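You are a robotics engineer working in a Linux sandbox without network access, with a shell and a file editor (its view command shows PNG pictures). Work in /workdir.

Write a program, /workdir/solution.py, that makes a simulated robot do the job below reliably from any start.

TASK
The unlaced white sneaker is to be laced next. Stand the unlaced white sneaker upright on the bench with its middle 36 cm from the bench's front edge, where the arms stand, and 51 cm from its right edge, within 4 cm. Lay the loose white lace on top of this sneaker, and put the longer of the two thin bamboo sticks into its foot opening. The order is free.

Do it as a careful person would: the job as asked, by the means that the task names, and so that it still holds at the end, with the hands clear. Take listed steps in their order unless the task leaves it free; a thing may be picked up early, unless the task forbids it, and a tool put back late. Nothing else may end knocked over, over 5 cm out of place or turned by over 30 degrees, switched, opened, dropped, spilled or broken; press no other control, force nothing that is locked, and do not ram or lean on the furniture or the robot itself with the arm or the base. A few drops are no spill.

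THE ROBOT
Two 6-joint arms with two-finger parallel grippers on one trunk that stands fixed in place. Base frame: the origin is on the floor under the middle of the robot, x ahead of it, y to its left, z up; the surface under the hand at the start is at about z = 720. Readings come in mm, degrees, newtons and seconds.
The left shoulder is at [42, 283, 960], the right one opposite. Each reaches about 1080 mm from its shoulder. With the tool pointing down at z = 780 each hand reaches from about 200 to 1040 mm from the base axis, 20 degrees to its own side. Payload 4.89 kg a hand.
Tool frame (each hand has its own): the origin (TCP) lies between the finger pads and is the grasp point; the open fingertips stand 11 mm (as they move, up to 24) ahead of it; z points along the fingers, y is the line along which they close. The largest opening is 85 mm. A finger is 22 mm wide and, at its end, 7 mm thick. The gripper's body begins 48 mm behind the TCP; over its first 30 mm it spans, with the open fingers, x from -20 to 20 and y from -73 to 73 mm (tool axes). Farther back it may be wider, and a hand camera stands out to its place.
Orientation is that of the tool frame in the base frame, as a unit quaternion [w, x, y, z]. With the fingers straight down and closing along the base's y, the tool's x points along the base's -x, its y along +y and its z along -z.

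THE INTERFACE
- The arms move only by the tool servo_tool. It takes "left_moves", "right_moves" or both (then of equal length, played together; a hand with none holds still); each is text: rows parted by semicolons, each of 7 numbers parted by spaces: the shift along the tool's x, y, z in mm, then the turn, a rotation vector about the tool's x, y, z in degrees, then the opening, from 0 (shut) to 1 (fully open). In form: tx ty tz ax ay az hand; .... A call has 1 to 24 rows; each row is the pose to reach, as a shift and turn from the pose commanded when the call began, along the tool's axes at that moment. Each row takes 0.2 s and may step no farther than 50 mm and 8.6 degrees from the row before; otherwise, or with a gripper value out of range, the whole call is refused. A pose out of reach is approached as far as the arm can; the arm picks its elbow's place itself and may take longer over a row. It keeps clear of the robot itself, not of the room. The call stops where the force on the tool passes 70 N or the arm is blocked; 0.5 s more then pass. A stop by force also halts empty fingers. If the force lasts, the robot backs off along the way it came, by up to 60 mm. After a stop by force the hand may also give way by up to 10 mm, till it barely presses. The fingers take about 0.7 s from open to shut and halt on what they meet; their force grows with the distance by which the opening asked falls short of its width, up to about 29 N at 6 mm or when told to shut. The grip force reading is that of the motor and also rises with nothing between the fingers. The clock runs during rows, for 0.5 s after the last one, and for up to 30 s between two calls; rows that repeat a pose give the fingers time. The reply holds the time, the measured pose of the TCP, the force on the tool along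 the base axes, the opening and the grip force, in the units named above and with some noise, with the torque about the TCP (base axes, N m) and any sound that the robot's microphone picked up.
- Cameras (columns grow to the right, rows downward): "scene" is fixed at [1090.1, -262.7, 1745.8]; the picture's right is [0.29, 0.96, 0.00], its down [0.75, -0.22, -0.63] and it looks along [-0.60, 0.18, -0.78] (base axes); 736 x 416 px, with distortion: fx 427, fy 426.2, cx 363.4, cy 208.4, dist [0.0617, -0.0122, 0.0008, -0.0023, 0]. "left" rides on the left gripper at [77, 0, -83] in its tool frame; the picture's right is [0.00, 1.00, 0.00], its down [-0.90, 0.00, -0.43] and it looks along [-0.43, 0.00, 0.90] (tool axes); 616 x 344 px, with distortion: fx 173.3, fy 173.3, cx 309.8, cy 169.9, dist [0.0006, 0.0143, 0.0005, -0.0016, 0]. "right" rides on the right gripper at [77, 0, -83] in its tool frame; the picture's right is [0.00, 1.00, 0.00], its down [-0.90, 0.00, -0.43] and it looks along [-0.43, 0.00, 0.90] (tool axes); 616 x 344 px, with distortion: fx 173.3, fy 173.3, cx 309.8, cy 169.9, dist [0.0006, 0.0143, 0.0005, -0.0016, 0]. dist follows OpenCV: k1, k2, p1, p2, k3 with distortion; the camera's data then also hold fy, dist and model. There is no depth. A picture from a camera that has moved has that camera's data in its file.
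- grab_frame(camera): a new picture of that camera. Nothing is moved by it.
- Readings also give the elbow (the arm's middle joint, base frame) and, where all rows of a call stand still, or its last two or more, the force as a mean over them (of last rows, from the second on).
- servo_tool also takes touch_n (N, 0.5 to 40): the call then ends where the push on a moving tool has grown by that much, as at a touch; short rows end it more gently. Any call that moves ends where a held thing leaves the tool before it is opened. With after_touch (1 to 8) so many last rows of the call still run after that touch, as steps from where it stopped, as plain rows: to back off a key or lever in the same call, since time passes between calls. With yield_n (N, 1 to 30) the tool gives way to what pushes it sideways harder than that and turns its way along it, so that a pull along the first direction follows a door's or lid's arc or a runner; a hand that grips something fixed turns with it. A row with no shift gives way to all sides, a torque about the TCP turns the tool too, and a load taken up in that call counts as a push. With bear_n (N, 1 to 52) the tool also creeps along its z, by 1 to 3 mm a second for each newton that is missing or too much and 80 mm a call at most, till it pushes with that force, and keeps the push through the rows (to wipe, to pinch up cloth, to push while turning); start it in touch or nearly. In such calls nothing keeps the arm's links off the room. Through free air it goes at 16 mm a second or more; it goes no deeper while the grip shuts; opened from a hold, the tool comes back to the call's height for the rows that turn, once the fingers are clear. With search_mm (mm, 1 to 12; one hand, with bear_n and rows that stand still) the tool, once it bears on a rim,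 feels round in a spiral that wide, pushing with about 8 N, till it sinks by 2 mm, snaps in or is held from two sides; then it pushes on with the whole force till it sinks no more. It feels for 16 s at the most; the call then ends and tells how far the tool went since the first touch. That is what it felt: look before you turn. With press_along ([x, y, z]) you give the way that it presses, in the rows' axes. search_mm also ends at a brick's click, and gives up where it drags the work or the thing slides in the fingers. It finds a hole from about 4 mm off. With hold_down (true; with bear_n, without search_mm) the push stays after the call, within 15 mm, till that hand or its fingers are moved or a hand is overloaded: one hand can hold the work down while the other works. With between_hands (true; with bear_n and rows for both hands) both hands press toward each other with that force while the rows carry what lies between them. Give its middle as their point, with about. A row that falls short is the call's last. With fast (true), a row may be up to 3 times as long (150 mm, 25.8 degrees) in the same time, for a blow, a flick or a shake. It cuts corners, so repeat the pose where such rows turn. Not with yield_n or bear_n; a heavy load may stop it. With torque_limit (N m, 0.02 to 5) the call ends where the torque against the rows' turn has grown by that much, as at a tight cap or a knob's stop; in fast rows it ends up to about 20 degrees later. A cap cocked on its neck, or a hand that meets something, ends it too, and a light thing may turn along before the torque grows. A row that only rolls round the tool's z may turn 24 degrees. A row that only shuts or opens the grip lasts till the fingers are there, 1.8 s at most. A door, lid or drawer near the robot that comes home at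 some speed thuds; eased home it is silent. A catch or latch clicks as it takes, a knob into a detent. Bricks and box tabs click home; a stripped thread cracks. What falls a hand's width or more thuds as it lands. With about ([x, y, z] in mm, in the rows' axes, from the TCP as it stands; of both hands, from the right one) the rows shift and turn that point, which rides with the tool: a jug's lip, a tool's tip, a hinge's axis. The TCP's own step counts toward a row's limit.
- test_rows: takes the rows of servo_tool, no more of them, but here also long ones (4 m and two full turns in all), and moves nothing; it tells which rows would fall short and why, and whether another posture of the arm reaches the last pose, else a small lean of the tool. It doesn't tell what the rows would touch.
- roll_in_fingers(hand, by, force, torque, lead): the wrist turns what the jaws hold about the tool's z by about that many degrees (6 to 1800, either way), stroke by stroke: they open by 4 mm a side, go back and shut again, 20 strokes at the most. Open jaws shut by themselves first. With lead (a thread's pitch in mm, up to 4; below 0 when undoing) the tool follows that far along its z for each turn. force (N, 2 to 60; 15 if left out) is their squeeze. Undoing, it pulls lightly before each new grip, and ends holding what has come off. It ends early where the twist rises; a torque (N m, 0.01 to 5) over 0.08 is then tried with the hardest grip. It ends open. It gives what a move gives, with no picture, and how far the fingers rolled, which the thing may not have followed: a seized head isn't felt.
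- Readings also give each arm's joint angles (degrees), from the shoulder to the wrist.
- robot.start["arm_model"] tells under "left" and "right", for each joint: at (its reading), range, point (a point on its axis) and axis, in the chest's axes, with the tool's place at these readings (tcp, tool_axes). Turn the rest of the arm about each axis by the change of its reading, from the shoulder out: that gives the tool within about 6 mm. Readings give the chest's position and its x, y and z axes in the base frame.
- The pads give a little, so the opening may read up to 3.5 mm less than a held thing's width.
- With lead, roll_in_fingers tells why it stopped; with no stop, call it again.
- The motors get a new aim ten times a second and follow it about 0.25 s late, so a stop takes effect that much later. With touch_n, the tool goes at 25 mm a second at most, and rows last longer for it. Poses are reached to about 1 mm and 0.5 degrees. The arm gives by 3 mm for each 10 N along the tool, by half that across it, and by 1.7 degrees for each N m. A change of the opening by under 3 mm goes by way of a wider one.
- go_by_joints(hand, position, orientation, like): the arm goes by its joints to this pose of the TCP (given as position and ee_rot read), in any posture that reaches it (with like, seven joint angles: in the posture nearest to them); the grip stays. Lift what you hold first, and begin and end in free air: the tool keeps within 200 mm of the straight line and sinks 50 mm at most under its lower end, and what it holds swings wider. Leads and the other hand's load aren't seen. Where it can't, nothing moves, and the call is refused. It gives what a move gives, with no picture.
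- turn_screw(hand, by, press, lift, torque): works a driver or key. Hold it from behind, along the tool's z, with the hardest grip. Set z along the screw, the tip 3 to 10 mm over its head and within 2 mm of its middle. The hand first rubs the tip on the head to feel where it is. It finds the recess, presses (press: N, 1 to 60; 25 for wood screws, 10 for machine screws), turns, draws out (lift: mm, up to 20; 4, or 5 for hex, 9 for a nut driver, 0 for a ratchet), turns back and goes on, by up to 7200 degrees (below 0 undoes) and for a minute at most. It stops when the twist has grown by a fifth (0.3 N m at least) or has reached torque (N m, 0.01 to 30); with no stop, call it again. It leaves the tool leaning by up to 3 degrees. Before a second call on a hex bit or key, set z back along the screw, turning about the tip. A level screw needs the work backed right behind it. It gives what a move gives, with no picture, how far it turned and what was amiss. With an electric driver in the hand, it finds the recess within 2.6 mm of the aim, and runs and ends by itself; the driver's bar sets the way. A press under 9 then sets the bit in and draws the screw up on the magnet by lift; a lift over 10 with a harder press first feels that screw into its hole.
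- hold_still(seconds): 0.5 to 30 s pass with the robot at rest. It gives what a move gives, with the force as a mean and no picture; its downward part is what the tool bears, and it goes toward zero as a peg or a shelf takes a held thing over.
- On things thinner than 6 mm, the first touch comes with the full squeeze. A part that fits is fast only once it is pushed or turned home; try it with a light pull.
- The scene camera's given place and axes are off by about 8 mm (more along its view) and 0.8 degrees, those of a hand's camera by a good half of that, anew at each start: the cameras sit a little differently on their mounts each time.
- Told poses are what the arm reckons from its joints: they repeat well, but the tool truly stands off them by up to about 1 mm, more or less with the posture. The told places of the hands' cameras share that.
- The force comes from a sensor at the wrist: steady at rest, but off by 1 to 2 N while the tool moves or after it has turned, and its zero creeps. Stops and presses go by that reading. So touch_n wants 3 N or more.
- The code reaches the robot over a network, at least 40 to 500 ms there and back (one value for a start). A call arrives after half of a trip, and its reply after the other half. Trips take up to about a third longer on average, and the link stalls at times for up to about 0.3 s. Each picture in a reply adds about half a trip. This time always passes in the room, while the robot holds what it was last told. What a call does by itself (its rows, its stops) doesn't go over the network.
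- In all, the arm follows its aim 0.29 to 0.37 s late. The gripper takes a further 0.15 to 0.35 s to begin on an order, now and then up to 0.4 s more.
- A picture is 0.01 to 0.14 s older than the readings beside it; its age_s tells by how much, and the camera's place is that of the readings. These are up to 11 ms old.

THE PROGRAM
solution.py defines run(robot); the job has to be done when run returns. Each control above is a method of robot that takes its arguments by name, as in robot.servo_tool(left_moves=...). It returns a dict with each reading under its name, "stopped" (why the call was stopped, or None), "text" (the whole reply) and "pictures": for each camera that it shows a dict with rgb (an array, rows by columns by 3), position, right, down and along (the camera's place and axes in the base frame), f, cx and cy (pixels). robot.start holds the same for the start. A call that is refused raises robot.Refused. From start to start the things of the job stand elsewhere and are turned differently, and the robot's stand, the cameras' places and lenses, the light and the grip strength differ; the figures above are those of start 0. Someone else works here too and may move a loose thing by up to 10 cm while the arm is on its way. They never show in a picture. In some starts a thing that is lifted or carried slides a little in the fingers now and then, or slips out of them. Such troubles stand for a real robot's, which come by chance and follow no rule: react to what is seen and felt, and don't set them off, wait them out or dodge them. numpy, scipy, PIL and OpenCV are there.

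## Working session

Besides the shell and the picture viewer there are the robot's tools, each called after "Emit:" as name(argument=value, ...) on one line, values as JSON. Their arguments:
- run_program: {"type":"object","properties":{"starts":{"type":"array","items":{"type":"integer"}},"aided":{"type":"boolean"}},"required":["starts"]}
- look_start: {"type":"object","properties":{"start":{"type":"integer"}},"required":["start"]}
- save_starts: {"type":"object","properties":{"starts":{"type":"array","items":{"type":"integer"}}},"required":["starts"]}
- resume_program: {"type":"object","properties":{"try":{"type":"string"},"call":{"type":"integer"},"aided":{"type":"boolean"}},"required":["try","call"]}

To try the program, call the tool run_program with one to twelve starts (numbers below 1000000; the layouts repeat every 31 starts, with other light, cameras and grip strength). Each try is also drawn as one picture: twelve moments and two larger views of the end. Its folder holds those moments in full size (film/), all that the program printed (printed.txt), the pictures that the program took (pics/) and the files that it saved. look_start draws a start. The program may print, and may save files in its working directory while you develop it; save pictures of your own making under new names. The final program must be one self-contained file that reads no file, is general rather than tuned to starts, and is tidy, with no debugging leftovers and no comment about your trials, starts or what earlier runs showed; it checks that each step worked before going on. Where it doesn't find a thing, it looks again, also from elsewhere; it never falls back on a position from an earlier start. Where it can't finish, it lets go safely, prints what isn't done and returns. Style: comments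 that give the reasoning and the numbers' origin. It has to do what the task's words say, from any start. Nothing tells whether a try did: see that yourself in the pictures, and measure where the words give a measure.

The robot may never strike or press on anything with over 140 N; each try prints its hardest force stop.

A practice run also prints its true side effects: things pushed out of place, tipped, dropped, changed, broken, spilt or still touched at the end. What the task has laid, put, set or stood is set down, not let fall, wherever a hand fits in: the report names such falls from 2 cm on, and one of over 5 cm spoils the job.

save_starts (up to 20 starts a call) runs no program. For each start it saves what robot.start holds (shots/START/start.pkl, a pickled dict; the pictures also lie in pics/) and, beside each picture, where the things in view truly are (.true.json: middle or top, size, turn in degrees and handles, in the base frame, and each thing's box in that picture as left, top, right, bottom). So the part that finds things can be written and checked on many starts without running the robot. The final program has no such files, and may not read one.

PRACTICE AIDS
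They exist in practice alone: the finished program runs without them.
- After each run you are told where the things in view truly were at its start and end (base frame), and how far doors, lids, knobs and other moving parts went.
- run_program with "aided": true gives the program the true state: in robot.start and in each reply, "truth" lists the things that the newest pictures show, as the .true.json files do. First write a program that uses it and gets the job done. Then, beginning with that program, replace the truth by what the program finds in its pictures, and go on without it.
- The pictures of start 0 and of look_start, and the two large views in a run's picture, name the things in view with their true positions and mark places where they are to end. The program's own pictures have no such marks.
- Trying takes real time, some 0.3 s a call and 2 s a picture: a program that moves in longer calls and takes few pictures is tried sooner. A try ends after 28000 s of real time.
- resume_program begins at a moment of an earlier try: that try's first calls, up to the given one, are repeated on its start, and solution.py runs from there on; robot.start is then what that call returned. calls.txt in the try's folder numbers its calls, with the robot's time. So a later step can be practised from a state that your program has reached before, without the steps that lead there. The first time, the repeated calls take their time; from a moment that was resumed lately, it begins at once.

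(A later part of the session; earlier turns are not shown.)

```bash
cd /workdir && ls && ls dev runs | head -100 && wc -l src/*.py && cat src/a_head.py
```

```text
dev
pics
runs
shots
solution.py
src
start0
dev:
all.py
b_see_v1.py
base.py
build.py
c4.pkl
cam.py
data.py
ed.py
ends.py
gather.py
hull.npy
hull.py
inhand.py
lib.py
lines.py
margins.py
mock.py
mont.py
pairs.py
pr.sh
seq.py
src_025
src_027
sum.py
tri.py
x_drop.py
x_drop2.py
x_lace.py
x_open.py
x_reach.py
x_rel.py
x_stub.py

runs:
002_start4
003_start4
004_start4
005_start0
006_start4
007_start11
007_start7
008_start32
008_start34
008_start36
008_start39
008_start41
008_start43
008_start44
008_start48
008_start50
008_start64
009_start0
009_start1
009_start10
009_start2
009_start4
009_start41
010_start0
010_start1
010_start10
010_start12
010_start3
010_start41
010_start5
010_start6
011_start1
011_start10
011_start12
011_start3
011_start41
011_start5
012_start1
013_start1
014_start5
015_start1
016_start1
017_start12
017_start13
017_start14
017_start3
017_start4
017_start41
017_start6
017_start7
017_start8
017_start9
018_start14
019_start14
020_start14
021_start14
022_start14
023_start14
024_start14
025_start0
025_start11
025_start12
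025_start14
025_start15
025_start16
  109 src/a_head.py
  386 src/b_see.py
  169 src/c_move.py
  449 src/d_job.py
   20 src/z_debug.py
 1133 total
"""Stands the unlaced white sneaker at its place on the bench, leans the longer bamboo
stick into its foot opening and lays the white lace on top of it.

Everything is found with the hand cameras. One hand works at a time, whichever has the
things in easy reach. Things may be moved by someone else or slip, so each is looked at
again just before it is touched, and a loop does whichever part of the job the pictures
show as not done.

Lengths are in mm, angles in degrees, forces in newtons. Sizes of the sneaker, the lace,
the sticks and the gripper are measures of those things; no place on the bench is assumed.
"""
from itertools import product
from typing import NamedTuple

import cv2
import numpy as np
from scipy import ndimage
from scipy.optimize import least_squares
from scipy.signal import find_peaks
from scipy.spatial import cKDTree
from scipy.spatial.distance import cdist
from scipy.spatial.transform import Rotation
from scipy.stats import siegelslopes

# From the task.
BENCH_Z = 720.0
FROM_FRONT, FROM_RIGHT = 360.0, 510.0

# The sneaker (275 x 107 x 107) in its own frame: the origin is on the bench under its
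# middle, x runs to the toe, z up. Its ten yellow lace loops are its clearest marks.
LOOPS = np.array([(x, side * y, z) for side in (-1, 1) for x, y, z in (
    (-17.0, 31.0, 90.8), (1.8, 28.5, 86.0), (20.7, 28.0, 78.8), (40.3, 28.4, 70.4),
    (57.2, 27.6, 64.5))])
FOOT_OPENING = np.array([(x, y, 84.0) for x in (-95, -75, -55) for y in (-12, 12)])
INSOLE = 27.0
WHITE_TOP = np.array([(x, y, z) for x, z in ((10, 82.0), (40, 72.0), (75, 52.0), (105, 52.0))
                      for y in (-12, 12)])
# Cross sections (x, half width at the sole, half width at the top, height) and, between
# them, points all over its sides and top.
SECTIONS = np.array([(-138, 10, 5, 60), (-120, 34, 20, 101), (-28, 42, 28, 107),
                     (45, 53, 34, 74), (100, 42, 28, 58), (138, 12, 8, 40)])
SKIN = np.array([(x, side * y, z)
                 for x, sole, top, height in np.linspace(SECTIONS[:-1], SECTIONS[1:], 10).reshape(-1, 4)
                 for y, z in (*np.linspace((sole, 0), (top, height), 9), (top / 3, height))
                 for side in (-1, 1)])

# The long stick measures 170, the short one 115: a length within 22 of 170 tells the long one.
STICK_LENGTH, STICK_SLACK = 170.0, 22.0

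# Warmth is log(red / blue), measured from the bench's. Bare bench stays within BARE of
# that, shadows included; the white of the lace and the sneaker lies at WHITE.
BARE, WHITE = 0.12, 0.08
# Along a bare tongue the brightness varies by 0.05 at most. The loose white lace makes that
# 0.09 or more, the other white sneaker's black lacing over 0.3.
CROSSED, LACED = 0.07, 0.15

UP = np.array([0.0, 0.0, 1.0])


class Unfinished(Exception):
    """The job can't go on."""


class Missing(Exception):
    """The stick or the lace can't be got; the rest of the job can still be done."""


def about_z(angle):
    return Rotation.from_euler("z", angle, degrees=True).as_matrix()


def heading(angle):
    """The level unit vector at this angle from the base's x."""
    return about_z(angle)[:, 0]


def angle_of(vector):
    return float(np.degrees(np.arctan2(vector[1], vector[0])))


def wrap(angle):
    return (angle + 180.0) % 360.0 - 180.0


class Place(NamedTuple):
    """A level frame on the bench top."""
    x: float
    y: float
    yaw: float = 0.0

    @property
    def origin(self):
        return np.array([self.x, self.y, BENCH_Z])

    def to_base(self, points):
        return np.asarray(points, float) @ about_z(self.yaw).T + self.origin

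    def to_own(self, points):
        return (np.asarray(points, float) - self.origin) @ about_z(self.yaw)

    def distance(self, other):
        return float(np.hypot(self.x - other.x, self.y - other.y))

    def grid(self, x_range, y_range, step, z=0.0):
        """Points in the base frame; rows run along this frame's x, columns along its y."""
        x, y = np.meshgrid(np.arange(*x_range, step), np.arange(*y_range, step), indexing="ij")
        return self.to_base(np.stack([x, y, np.full(x.shape, z)], axis=-1))
```

```bash
cd /workdir && cat src/b_see.py
```

```text
# ---------------------------------------------------------------------------- seeing

class Picture:
    """A hand camera's picture with its geometry.

    mount corrects the camera's told pose: a shift and a rotation vector in its own axes.
    """

    def __init__(self, data, mount, fingers_open):
        self.data, self.mount = data, mount
        # Logarithms make shadows an offset that cancels in differences; the 10 grey levels
        # added keep the grain of nearly black pixels from counting.
        rgb = cv2.GaussianBlur(np.asarray(data["rgb"], np.float32), (0, 0), 0.6)
        red, green, blue = np.moveaxis(np.log(rgb + 10.0), -1, 0)
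        # The gripper fills a wedge that widens downward from just under the picture's middle;
        # open fingers leave a window in it.
        rows, columns = np.indices(red.shape)
        below, aside = rows - data["cy"] - 14, abs(columns - data["cx"])
        window = fingers_open & (aside < 44) & (below < 85)
        self.free = ((below < 0) | (aside > 80 + 1.8 * below) | window).astype(np.float32)
        # The grey-blue bench is the coolest colour that fills much of any view. Colours are
        # measured from it, which takes out the camera's colour cast.
        cast = np.float32(np.percentile(blur(red - blue, 2)[self.free > 0], 22))
        self.red = np.ascontiguousarray(red)
        self.warmth = red - blue - cast
        self.yellow = np.minimum(red, green) - blue - cast

    def pose(self, mount=None):
        mount = self.mount if mount is None else mount
        axes = np.stack([self.data[name] for name in ("right", "down", "along")], axis=1)
        turn = Rotation.from_rotvec(mount[3:], degrees=True).as_matrix()
        return np.asarray(self.data["position"]) + axes @ mount[:3], axes @ turn

    def project(self, points, mount=None):
        """Pixels (column, row) of points in the base frame, by OpenCV's lens model."""
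        position, axes = self.pose(mount)
        seen = (points - position) @ axes
        x, y = (np.clip(seen[..., i] / np.maximum(seen[..., 2], 1e-3), -3, 3) for i in (0, 1))
        k1, k2, p1, p2, k3 = self.data.get("dist", np.zeros(5))
        # The model holds only out to the picture's corners.
        r = np.minimum(x * x + y * y, 4.5)
        radial = 1 + r * (k1 + r * (k2 + r * k3))
        u = x * radial + 2 * p1 * x * y + p2 * (r + 2 * x * x)
        v = y * radial + p1 * (r + 2 * y * y) + 2 * p2 * x * y
        return np.stack([self.data["f"] * u + self.data["cx"],
                         self.data.get("fy", self.data["f"]) * v + self.data["cy"]], axis=-1)

    def sample(self, layer, grid, border=cv2.BORDER_REPLICATE):
        """The layer's values at a grid of points: a view without perspective."""
        pixels = self.project(grid).astype(np.float32)
        return cv2.remap(layer, pixels, None, cv2.INTER_LINEAR, borderMode=border)

    def clear_of(self, point):
        """How far beside a stick there its colour has faded: 6 mm, or from afar 4 pixels."""
        return max(6.0, 4 * np.linalg.norm(point - self.pose()[0]) / self.data["f"])

    def shows(self, grid, sneaker=None, margin=3):
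        """Which points are in view, hidden neither by the gripper nor by the sneaker."""
        free = self.free.copy()
        if sneaker is not None:
            outline = cv2.convexHull(np.rint(self.project(sneaker.to_base(SKIN))).astype(np.int32))
            cv2.fillConvexPoly(free, outline, 0)
            cv2.polylines(free, [outline], True, 0, 2 * margin)
        return self.sample(free, grid, cv2.BORDER_CONSTANT) > 0.99


def disc(size):
    return cv2.getStructuringElement(cv2.MORPH_ELLIPSE, (size, size))


def blur(image, sigma):
    return cv2.GaussianBlur(np.asarray(image, np.float32), (0, 0), sigma)


def peak(image):
    return np.unravel_index(image.argmax(), image.shape)


def on_bench(points, bench):
    """Which points are on the part of the bench that the arms reach, its front 650."""
    x, y, _ = np.moveaxis(bench.to_own(points), -1, 0)
    return (x > 8) & (x < 650) & (y > 8)


def find_bench_corner(picture):
    """The bench's front right corner, with x along its right edge, or None.

    The grey-blue top is much cooler in colour than the floor, in light and in shadow.
    """
    under, step = picture.pose()[0], 2.0

    def right_edge(yaw):
        grid = Place(under[0], under[1], yaw).grid((-260, 300), (-260, 260), step)
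        warmth, shown = blur(picture.sample(picture.warmth, grid), 1), picture.shows(grid)
        # Clipped, so that the edge's length counts and not a few strongly coloured things.
        drop = np.clip(warmth[:, :-4] - warmth[:, 4:], -0.3, 0.3) * (shown[:, :-4] & shown[:, 4:])
        strength = drop.mean(axis=0)[10:-10]
        return strength.max(), int(strength.argmax()) + 12, grid, warmth, shown

    strength, edge, grid, warmth, shown = max(map(right_edge, range(-15, 16)), key=lambda e: e[0])
    if strength < 0.04:
        return None
    # The robot's plate may overhang the front edge, so only a strip 6 to 16 mm inside the
    # right edge is followed forward. The corner is where it first turns cool for good.
    inside = np.median(warmth[:, edge + 3:edge + 9], axis=1)
    contrast = (np.median(warmth[:, edge - 9:edge - 2], axis=1) - inside) * shown[:, edge]
    top = np.median(inside[contrast > 0.5 * min(contrast.max(), 0.5)])
    is_bench = (contrast > 0.15) & (inside < top + 0.2)
    first = int(np.argmax(np.cumsum(np.where(is_bench, -1, 1) * shown[:, edge]))) + 1
    rows = first + np.flatnonzero(is_bench[first:])
    if len(rows) < 30 or first < 8 or not shown[first - 8, edge]:
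        return None
    # Going outward, the edge is where the top's colour ends; a drawer may show beyond it.
    outward = warmth[rows, edge + 8:edge - 9:-1]
    columns = edge + 8.5 - np.argmax(outward > inside[rows, None] + 0.2, axis=1)
    slope, offset = siegelslopes(columns, rows)
    along, across = grid[1, 0] - grid[0, 0], grid[0, 1] - grid[0, 0]
    corner = grid[0, 0] + first * along + (offset + slope * first) * across
    return Place(*corner[:2], angle_of(along + slope * across))


def loop_marks(picture):
    """How much each pixel looks like a lace loop (0 to 1): a small spot of pure yellow."""
    around = np.maximum(cv2.morphologyEx(picture.yellow, cv2.MORPH_OPEN, disc(25)), WHITE)
    return np.clip((picture.yellow - around - 0.06) / 0.25, 0, 1).astype(np.float32)


def sneaker_candidates(picture, area, reach, turn, least):
    """Places within reach and turn of area where a white sneaker seems to stand, best first.

    Scored are yellow at both rows of loops, no colour on the tongue and the toe cap, and a
    foot opening that is bluer than the bench.
    """
    step, pad = 3.0, 40
    size = int(2 * reach / step)
    span = (-reach - pad * step, reach + pad * step)

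    def views(layer, points):
        heights = {z: blur(picture.sample(layer, area.grid(span, span, step, z), cv2.BORDER_CONSTANT), 1)
                   for z in set(points[:, 2])}
        return [(point, heights[point[2]]) for point in points]

    def mean(part, yaw):
        shifts = [np.rint(about_z(yaw)[:2] @ point / step).astype(int) + pad for point, _ in part]
        return np.mean([np.sqrt(view[i:i + size, j:j + size])
                        for (i, j), (_, view) in zip(shifts, part)], axis=0)

    marks = loop_marks(picture)
    right_row, left_row = views(marks, LOOPS[:5]), views(marks, LOOPS[5:])
    coloured = views(np.clip((picture.warmth - WHITE - 0.12) / 0.2, 0, 1), WHITE_TOP)
    blue = views(np.clip((-picture.warmth - BARE) / 0.2, 0, 1), FOOT_OPENING)
    yaws = np.arange(-turn, turn, 4.0)
    scores = np.array([np.sqrt(mean(right_row, yaw) * mean(left_row, yaw))
                       * (1 - mean(coloured, yaw)) * mean(blue, yaw) for yaw in yaws])
    grid = area.grid(span, span, step)[pad:pad + size, pad:pad + size]
    best, found = scores.max(axis=0), []
    while best.max() > least and len(found) < 3:
        i, j = peak(best)
        found.append(Place(*grid[i, j, :2], wrap(area.yaw + yaws[scores[:, i, j].argmax()])))
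        DEBUG('cand', found[-1], best.max())
        best[np.linalg.norm(grid - grid[i, j], axis=-1) < 90] = 0
    return found


def match_loops(picture, sneaker):
    """The loops that are seen within 6 mm of where this place puts them, and their pixels."""
    marks = loop_marks(picture)
    labels, count = ndimage.label(marks > 0.3)
    if count == 0:
        return LOOPS[:0], np.zeros((0, 2))
    spots = np.array(ndimage.center_of_mass(marks, labels, range(1, count + 1)))[:, ::-1]
    points = sneaker.to_base(LOOPS)
    position, axes = picture.pose()
    off, nearest = cKDTree(spots).query(picture.project(points))
    near = off * ((points - position) @ axes[:, 2]) / picture.data["f"] < 6.0
    return LOOPS[near], spots[nearest[near]]


def fit_sneaker(picture, sneaker):
    """The place refined to the loops' pixels, or None where too few fit an upright sneaker."""
    for _ in range(3):
        loops, pixels = match_loops(picture, sneaker)
        if len(loops) < 4:
            return None
        x, y, yaw = least_squares(lambda v: (picture.project(Place(*v).to_base(loops)) - pixels).ravel(),
                                  sneaker, loss="soft_l1").x
        sneaker = Place(x, y, wrap(yaw))
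    DEBUG('loops', len(loops))
    return sneaker


def track_sneaker(picture, last):
    """The sneaker's place near where it last stood (it may be moved by 10 cm), or None.

    A low score is let through, as the lace may cover some of the loops.
    """
    fits = (fit_sneaker(picture, place) for place in sneaker_candidates(picture, last, 135, 60, 0.2))
    return next(filter(None, fits), None)


def fit_mount(pictures, places):
    """The correction of the camera's pose under which views from different sides agree.

    places are where each picture shows the sneaker. The told pose is off by about 4 mm and
    0.5 degrees; that holds the parts of the correction which the views can't tell apart.
    """
    matches = [match_loops(picture, place) for picture, place in zip(pictures, places)]

    def misfit(v):
        return np.concatenate(
            [(picture.project(Place(*v[:3]).to_base(loops), v[3:]) - pixels).ravel()
             for picture, (loops, pixels) in zip(pictures, matches)]
            + [v[3:6] / 4.0, v[6:] / 0.5])

    fit = least_squares(misfit, np.r_[places[0], np.zeros(6)], loss="soft_l1")
    DEBUG('mount', fit.x, np.sqrt(np.mean(fit.fun ** 2)))
    return fit.x[3:]


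def vamp_view(picture, sneaker):
    """Brightness over the tongue, between the rows of loops; rows run toward the toe."""
    own = Place(0, 0).grid((-12, 50), (-15, 15.5), 1.0, -BENCH_Z)
    own[..., 2] = 87.0 - 0.35 * own[..., 0]
    return picture.sample(picture.red, sneaker.to_base(own))


def crossings(picture, sneaker):
    """How much the brightness goes up and down along the tongue.

    A bare tongue's own stripes run lengthwise, so this is small unless a lace lies across.
    """
    view = blur(vamp_view(picture, sneaker), 1)
    lengthwise = np.ones((15, 1), np.uint8)
    rough = (cv2.morphologyEx(view, cv2.MORPH_CLOSE, lengthwise)
             - cv2.morphologyEx(view, cv2.MORPH_OPEN, lengthwise))
    return float(rough.mean())


def tan_lines(picture, grid, angles=range(0, 180, 2)):
    """The ends of the thin straight tan things on this flat square grid, the longest first.

    Bamboo is yellower than what lies to either side of it, be that bench, cloth or shoe.
    """
    down, right = grid[1, 0] - grid[0, 0], grid[0, 1] - grid[0, 0]
    size = len(grid)
    aside = round(picture.clear_of(grid[size // 2, size // 2]) / np.linalg.norm(down))
    view = np.where(picture.shows(grid), picture.sample(picture.yellow, grid), np.nan)
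    runs = []
    for angle in angles:
        turn = cv2.getRotationMatrix2D((size / 2, size / 2), float(angle), 1)
        turned = cv2.warpAffine(view, turn, (size, size), borderValue=np.nan)
        sides = np.maximum(np.roll(turned, aside, axis=0), np.roll(turned, -aside, axis=0))
        ridge = cv2.blur(np.nan_to_num(turned - sides), (3, 1))
        # Along each row, the stretch over which ridge most outweighs no ridge.
        total = np.cumsum(np.clip(ridge / 0.12, 0, 1) - 0.6, axis=1)
        gain = total - np.minimum.accumulate(total, axis=1)
        for row in find_peaks(gain[3:-3].max(axis=1), height=4, distance=5)[0] + 3:
            end = gain[row].argmax()
            start = total[row, :end].argmin() + 1
            rows, columns = np.mgrid[row - 3:row + 4, start:end + 1].reshape(2, -1)
            line = np.polyfit(columns, rows, 1, w=np.maximum(ridge[rows, columns], 1e-3))
            ends = [cv2.invertAffineTransform(turn) @ (c, np.polyval(line, c), 1) for c in (start, end)]
            runs.append((gain[row, end], grid[0, 0] + np.array(ends) @ [right, down]))
    lines = []
    for _, ends in sorted(runs, key=lambda run: -run[0])[:150]:
        # Parts of a line turn up again at nearby angles.
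        if all(np.linalg.norm(np.linspace(*line, 40) - ends.mean(axis=0), axis=1).min() > 8
               for line in lines):
            lines.append(ends)
    return lines


def find_stick(picture, area, reach, bench, sneaker):
    """The ends of the longer stick where it lies on the bench within reach of area, or None.

    The yellow rims of the black shoes' soles are as long and nearly as thin. But they bring
    more colour, and the ground beside them is uneven. Added up, these two measures come to
    about 0.3 for the stick and to 0.65 or more for a rim.
    """
    sides = np.array([-4, -3, -2, 2, 3, 4])
    for ends in tan_lines(picture, area.grid((-reach, reach), (-reach, reach), 1.5, 2.0)):
        middle, way = ends.mean(axis=0), ends[1] - ends[0]
        aside = picture.clear_of(middle)
        # From afar an end may fade into a stain, so twice as much may be missing.
        missing = (STICK_LENGTH - np.linalg.norm(way)) / STICK_SLACK
        if not -1 < missing < (2 if aside > 7 else 1) or not on_bench(middle, bench):
            continue
        strip = Place(*middle[:2], angle_of(way)).grid((-70, 70), (-2 * aside, 2.1 * aside), aside / 2, 2.0)
        # Taken over the whole width, the colour doesn't depend on distance and sharpness.
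        colour = np.median(picture.sample(picture.yellow, strip)[:, 2:7].mean(axis=1)) * aside / 6
        # A steady slope across is just the soft edge of a shadow.
        ground = picture.sample(picture.red, strip)[:, 4 + sides]
        ground -= np.outer(ground @ sides, sides) / (sides @ sides)
        uneven = np.percentile(np.ptp(ground, axis=1), 40)
        DEBUG('line', ends, uneven, colour)
        if colour + uneven < 0.55 and picture.shows(strip, sneaker)[:, 4].mean() > 0.6:
            return ends
    return None


def find_lace(picture, area, reach, bench, sneaker, share=0.4):
    """Points on the white lace where it lies on the bench within reach of area, or None.

    It is the thickest tangle of thin light strands with bare bench showing around them. At
    least this share of the coil's 3000 mm2 has to show; chips in the paint cover far less.
    """
    step = 2.0
    grid = area.grid((-reach, reach), (-reach, reach), step, 6.0)
    shown = picture.shows(grid, sneaker) & on_bench(grid, bench)
    red, warmth = picture.sample(picture.red, grid), blur(picture.sample(picture.warmth, grid), 1)
    if not (shown & (warmth < WHITE / 2)).any():
        return None
    ground = picture.sample(cv2.morphologyEx(picture.red, cv2.MORPH_OPEN, disc(13)), grid)
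    # Grain makes up to about 8 grey levels, which counts for more in the shade.
    lighter = red - ground - 8 / np.exp(ground)
    dark = ground < np.percentile(red[shown & (warmth < WHITE / 2)], 80) + 0.25
    bare = shown & dark & (abs(warmth) < BARE) & (lighter < 0.1)

    def share_bare(size):
        return blur(bare, size / step) / np.maximum(blur(shown, size / step), 0.1)

    strands = (shown & dark & (lighter > np.maximum(0.1, 0.3 * cv2.dilate(lighter, disc(15))))
               & (abs(warmth - WHITE) < 0.12) & (share_bare(30) > 0.3))
    thickness = blur(strands, 18 / step) * share_bare(50) * strands
    labels, _ = ndimage.label(cv2.dilate(strands.astype(np.uint8), disc(5)))
    points = grid[strands & (labels == labels[peak(thickness)])]
    DEBUG('lace', thickness.max(), len(points) * step ** 2, pics=(strands, bare, thickness * 3))
    return points if thickness.max() > 0.2 and len(points) * step ** 2 > 3000 * share else None


def free_room(picture, area, bench, sneaker):
    """A function that tells how far points are from the bench's edges and the things on it.

    Things are warmer in colour than the bench or lighter than what is around them. What
    isn't in view counts as taken, what the sneaker hides as free.
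    """
    step = 3.0
    grid = area.grid((-300, 300), (-500, 500), step)
    red = picture.sample(picture.red, grid)
    unlike = ((blur(picture.sample(picture.warmth, grid), 1) > BARE)
              | (red - ndimage.median_filter(red, 15) > 0.12))
    # Deep shade has no colour to tell.
    lit = red > np.median(red) - 0.7
    labels, _ = ndimage.label(unlike & lit & picture.shows(grid, sneaker, 5), np.ones((3, 3)))
    # Chips in the paint are under 20 mm across.
    things = (labels > 0) & (np.bincount(labels.ravel())[labels] * step ** 2 > 20 ** 2)
    taken = things | ~picture.shows(grid) | ~on_bench(grid, bench)
    DEBUG('room', pics=(taken, picture.sample(picture.data['rgb'], grid)))
    tree = cKDTree(grid[taken][:, :2])
    return lambda points: tree.query(points[..., :2])[0]


def stick_in_opening(pictures, sneaker, slope):
    """Whether the stick is seen from both sides rising at this slope from the insole to the heel.

    Each picture is laid on that slope. Only what lies on it shows at the same place in both.
    """
    own = Place(0, 0).grid((-170, -20), (-75, 75), 1.5, -BENCH_Z)
    own[..., 2] = INSOLE - np.tan(np.radians(slope)) * own[..., 0]
    # The stick is warmer than the sneaker's white stripes. Down on the blue insole it isn't,
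    # but it is still warmer than the label there.
    least = WHITE + 0.08 if slope else -BARE

    def off_middle(picture):
        """How far to the side the long lines pass the opening's middle."""
        for ends in tan_lines(picture, sneaker.to_base(own), range(50, 131, 2)):
            x, y, _ = np.array(sorted(sneaker.to_own(ends).tolist())).T
            warmth = np.median(picture.sample(picture.warmth, np.linspace(*ends, 30)[None]))
            if x[1] - x[0] > 45 and warmth > least:
                DEBUG('IN', x, y, slope, warmth)
                yield np.interp(-75, x, y)

    return any(abs(a - b) < 12 and abs(a + b) / 2 < 25 for a, b in product(*map(off_middle, pictures)))


def lace_fell(picture, bench, sneaker):
    """Whether most of the coil shows beside the sneaker, and not just turns that overhang it."""
    return find_lace(picture, sneaker, 200, bench, sneaker, share=0.7) is not None


def lace_on_top(pictures, bench, sneaker):
    """Whether strands cross the tongue, and more of them than the end of a fallen coil."""
    DEBUG('ON', [crossings(picture, sneaker) for picture in pictures])
    return (max(crossings(picture, sneaker) for picture in pictures) > CROSSED
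            and not any(lace_fell(picture, bench, sneaker) for picture in pictures))
```

```bash
cd /workdir && cat src/c_move.py
```

```text
# ---------------------------------------------------------------------------- moving

# From the robot's description: the camera's place in the tool frame and the widest opening.
CAMERA, WIDEST = np.array([77.0, 0.0, -83.0]), 85.0
# The nearly shut fingertips stand this far ahead of the TCP.
FINGERTIP = 24.0
# At this height the fingertips pass well over the shoes and the stick's upper end (125).
TRAVEL_Z = BENCH_Z + 190.0
# Here they clear everything on the bench, the spray bottle (225) included.
PARK_Z = BENCH_Z + 360.0
# With the fingers down a hand reaches from about 280 to 870 from its arm's first axis, and
# it has to keep about 300 from the other arm's.
EASY_REACH, REACH_SLACK = 570.0, 220.0


def tool_axes(yaw, pitch=0.0):
    """Fingers down with the camera behind them as seen along yaw; pitch tilts them toward it."""
    return about_z(yaw) @ Rotation.from_euler("y", 180.0 + pitch, degrees=True).as_matrix()


class Grip(NamedTuple):
    """A pose of the hand at which its fingers, opened to width, go round a thing."""
    position: np.ndarray
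    yaw: float
    pitch: float
    width: float

    @property
    def hover(self):
        """Where the hand takes its last look before it goes in along its fingers."""
        return self.position - 120 * tool_axes(self.yaw, self.pitch)[:, 2]

    def clearance(self, sneaker):
        """How far the hand, taken as a few balls (x, y, z, radius), stays from the sneaker."""
        balls = np.array([(77, 0, -97, 30), (35, 0, -95, 25), (0, 0, -95, 42)] + [
            (0, side * y, z, radius) for side in (-1, 1) for y, z, radius in (
                (self.width / 2 + 4, 8, 12), (self.width / 2 + 8, -18, 15),
                (self.width / 4 + 28, -50, 22))])
        centres = self.position + balls[:, :3] @ tool_axes(self.yaw, self.pitch).T
        return float((cdist(sneaker.to_own(centres), SKIN) - balls[:, 3:]).min())


class Arm:
    """One arm, moved along straight lines in the base frame."""

    def __init__(self, robot, side):
        self.robot, self.side = robot, side
        self.sign = 1 if side == "left" else -1
        # Where the first joint's axis stands, by the arm's model.
        self.foot = np.array([60.0, 420.0 * self.sign])
        self.mount = np.zeros(6)
        self.opening = 1.0
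        self.read(robot.start)

    def read(self, reply):
        w, x, y, z = reply[f"{self.side}_ee_rot"]
        self.axes = Rotation.from_quat([x, y, z, w]).as_matrix()
        self.position = np.array(reply[f"{self.side}_position"], float)
        self.yaw = wrap(angle_of(self.axes[:, 1]) - 90)
        self.pitch = float(np.degrees(np.arcsin(self.axes[2, 0])))
        self.width = reply[f"{self.side}_gripper_width"]
        self.push = -float(self.axes[:, 2] @ reply[f"{self.side}_ft_force"])
        DEBUG('read', self.side, reply=reply, arm=self)

    @property
    def holds(self):
        """Whether something keeps the fingers from closing; the thinnest thing reads 3.5."""
        return self.width > self.opening * WIDEST + 1.5

    def strain(self, points):
        """How near the worst of the points comes to a limit of the reach, which lies at 290."""
        own, other = (np.linalg.norm(np.array(points)[:, :2] - self.foot * (1, side), axis=1)
                      for side in (1, -1))
        return max(*abs(own - EASY_REACH), *(EASY_REACH + 20 - other))

    def reaches(self, position, yaw, pitch=0.0):
        """Whether the hand can go in along its fingers to this pose, short of the wrist's end stops.

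        The wrist turns 175 either way and stands 133 beside the arm's plane.
        """
        out = position[:2] - self.foot
        wrist = self.sign * (yaw - angle_of(out)) - np.degrees(133 / np.linalg.norm(out))
        if abs(wrist) > 163 or abs(yaw) > 173:
            return False
        # A row turns the short way round, so one in between leads the test the way that move goes.
        axes = tool_axes(yaw, pitch)
        way_in = [(position - back * axes[:, 2], axes) for back in (120, 60, 0)]
        rows = self.rows([(np.r_[position[:2], TRAVEL_Z], tool_axes((self.yaw + yaw) / 2, pitch))] + way_in)
        return "fall short" not in self.robot.test_rows(**{f"{self.side}_moves": rows})["text"]

    def rows(self, poses):
        return "; ".join(" ".join(f"{value:.3f}" for value in (
            *(position - self.position) @ self.axes,
            *Rotation.from_matrix(self.axes.T @ axes).as_rotvec(degrees=True), self.opening))
            for position, axes in poses)

    def move(self, position=None, yaw=None, pitch=None, opening=None, step=40.0, turn=8.0,
             rest=1, point=np.zeros(3), **stops):
        """Brings point (in the tool frame) to position; tells whether nothing stopped it.

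        step and turn are the most that a row may make; rest rows at the end let the arm settle.
        """
        if opening is not None:
            self.opening = opening
        position = self.position + self.axes @ point if position is None else position
        end = np.r_[position, self.yaw if yaw is None else yaw, self.pitch if pitch is None else pitch]
        for _ in range(4):
            start = np.r_[self.position + self.axes @ point, self.yaw, self.pitch]
            way = end - start
            count = int(max(np.linalg.norm(way[:3]) / step, np.linalg.norm(way[3:]) / turn)) + 1
            # A call has 24 rows at most, and a row's rotation vector stays under half a turn.
            part = np.minimum(np.arange(1, min(count + rest, 21) + 1) / count, 1)
            poses = [(v[:3] - tool_axes(*v[3:]) @ point, tool_axes(*v[3:]))
                     for v in start + part[:, None] * way]
            reply = self.robot.servo_tool(**{f"{self.side}_moves": self.rows(poses)}, **stops)
            self.read(reply)
            if reply["stopped"]:
                return False
            if part[-1] == 1 and np.linalg.norm(self.position + self.axes @ point - position) < 10:
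                return True
        return False

    def feel(self, position, touch_n, step, point=np.zeros(3)):
        """Moves toward position as far as the first touch; tells whether there was none.

        The force reading also jumps in free air, so a touch counts only once the next call
        gets no farther.
        """
        for _ in range(10):
            before = self.position
            if self.move(position, step=step, point=point, touch_n=touch_n):
                return True
            if np.linalg.norm(self.position - before) < 0.8:
                break
        return False

    def rise(self, height=TRAVEL_Z, step=25.0):
        return self.position[2] > height - 5 or self.move(np.r_[self.position[:2], height], step=step)

    def travel(self, position, yaw, pitch=0.0):
        """Takes the open, empty hand to a pose that is clear above the bench."""
        self.rise()
        return self.move(position, yaw, pitch, opening=1.0, rest=2)

    def shut(self, position=None, width=0.0):
        # The fingers may begin 0.75 s late and need 0.7 s: five rows and the call's last 0.5 s.
        self.move(position, opening=width / WIDEST, rest=5)
        return self.holds

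    def park(self):
        """Takes the hand out to its own side, out of the other one's way."""
        self.rise(PARK_Z, step=40)
        self.travel(np.array([380.0, 600.0 * self.sign, PARK_Z]), 0.0)

    def picture(self):
        data = self.robot.grab_frame(camera=self.side)["pictures"][self.side]
        DEBUG('picture', data=data, arm=self)
        return Picture(data, self.mount, self.width > 80)

    def look_at(self, target, distance, yaw=0.0, lean=5.0):
        """A picture of target, looking along yaw and leaning from straight down by lean.

        The middle of the part that the gripper leaves free lies 5 degrees off the fingers' line.
        """
        ray = np.sin(np.radians(lean)) * heading(yaw) - np.cos(np.radians(lean)) * UP
        self.travel(target - distance * ray - tool_axes(yaw, 5 - lean) @ CAMERA, yaw, 5 - lean)
        return self.picture()
```

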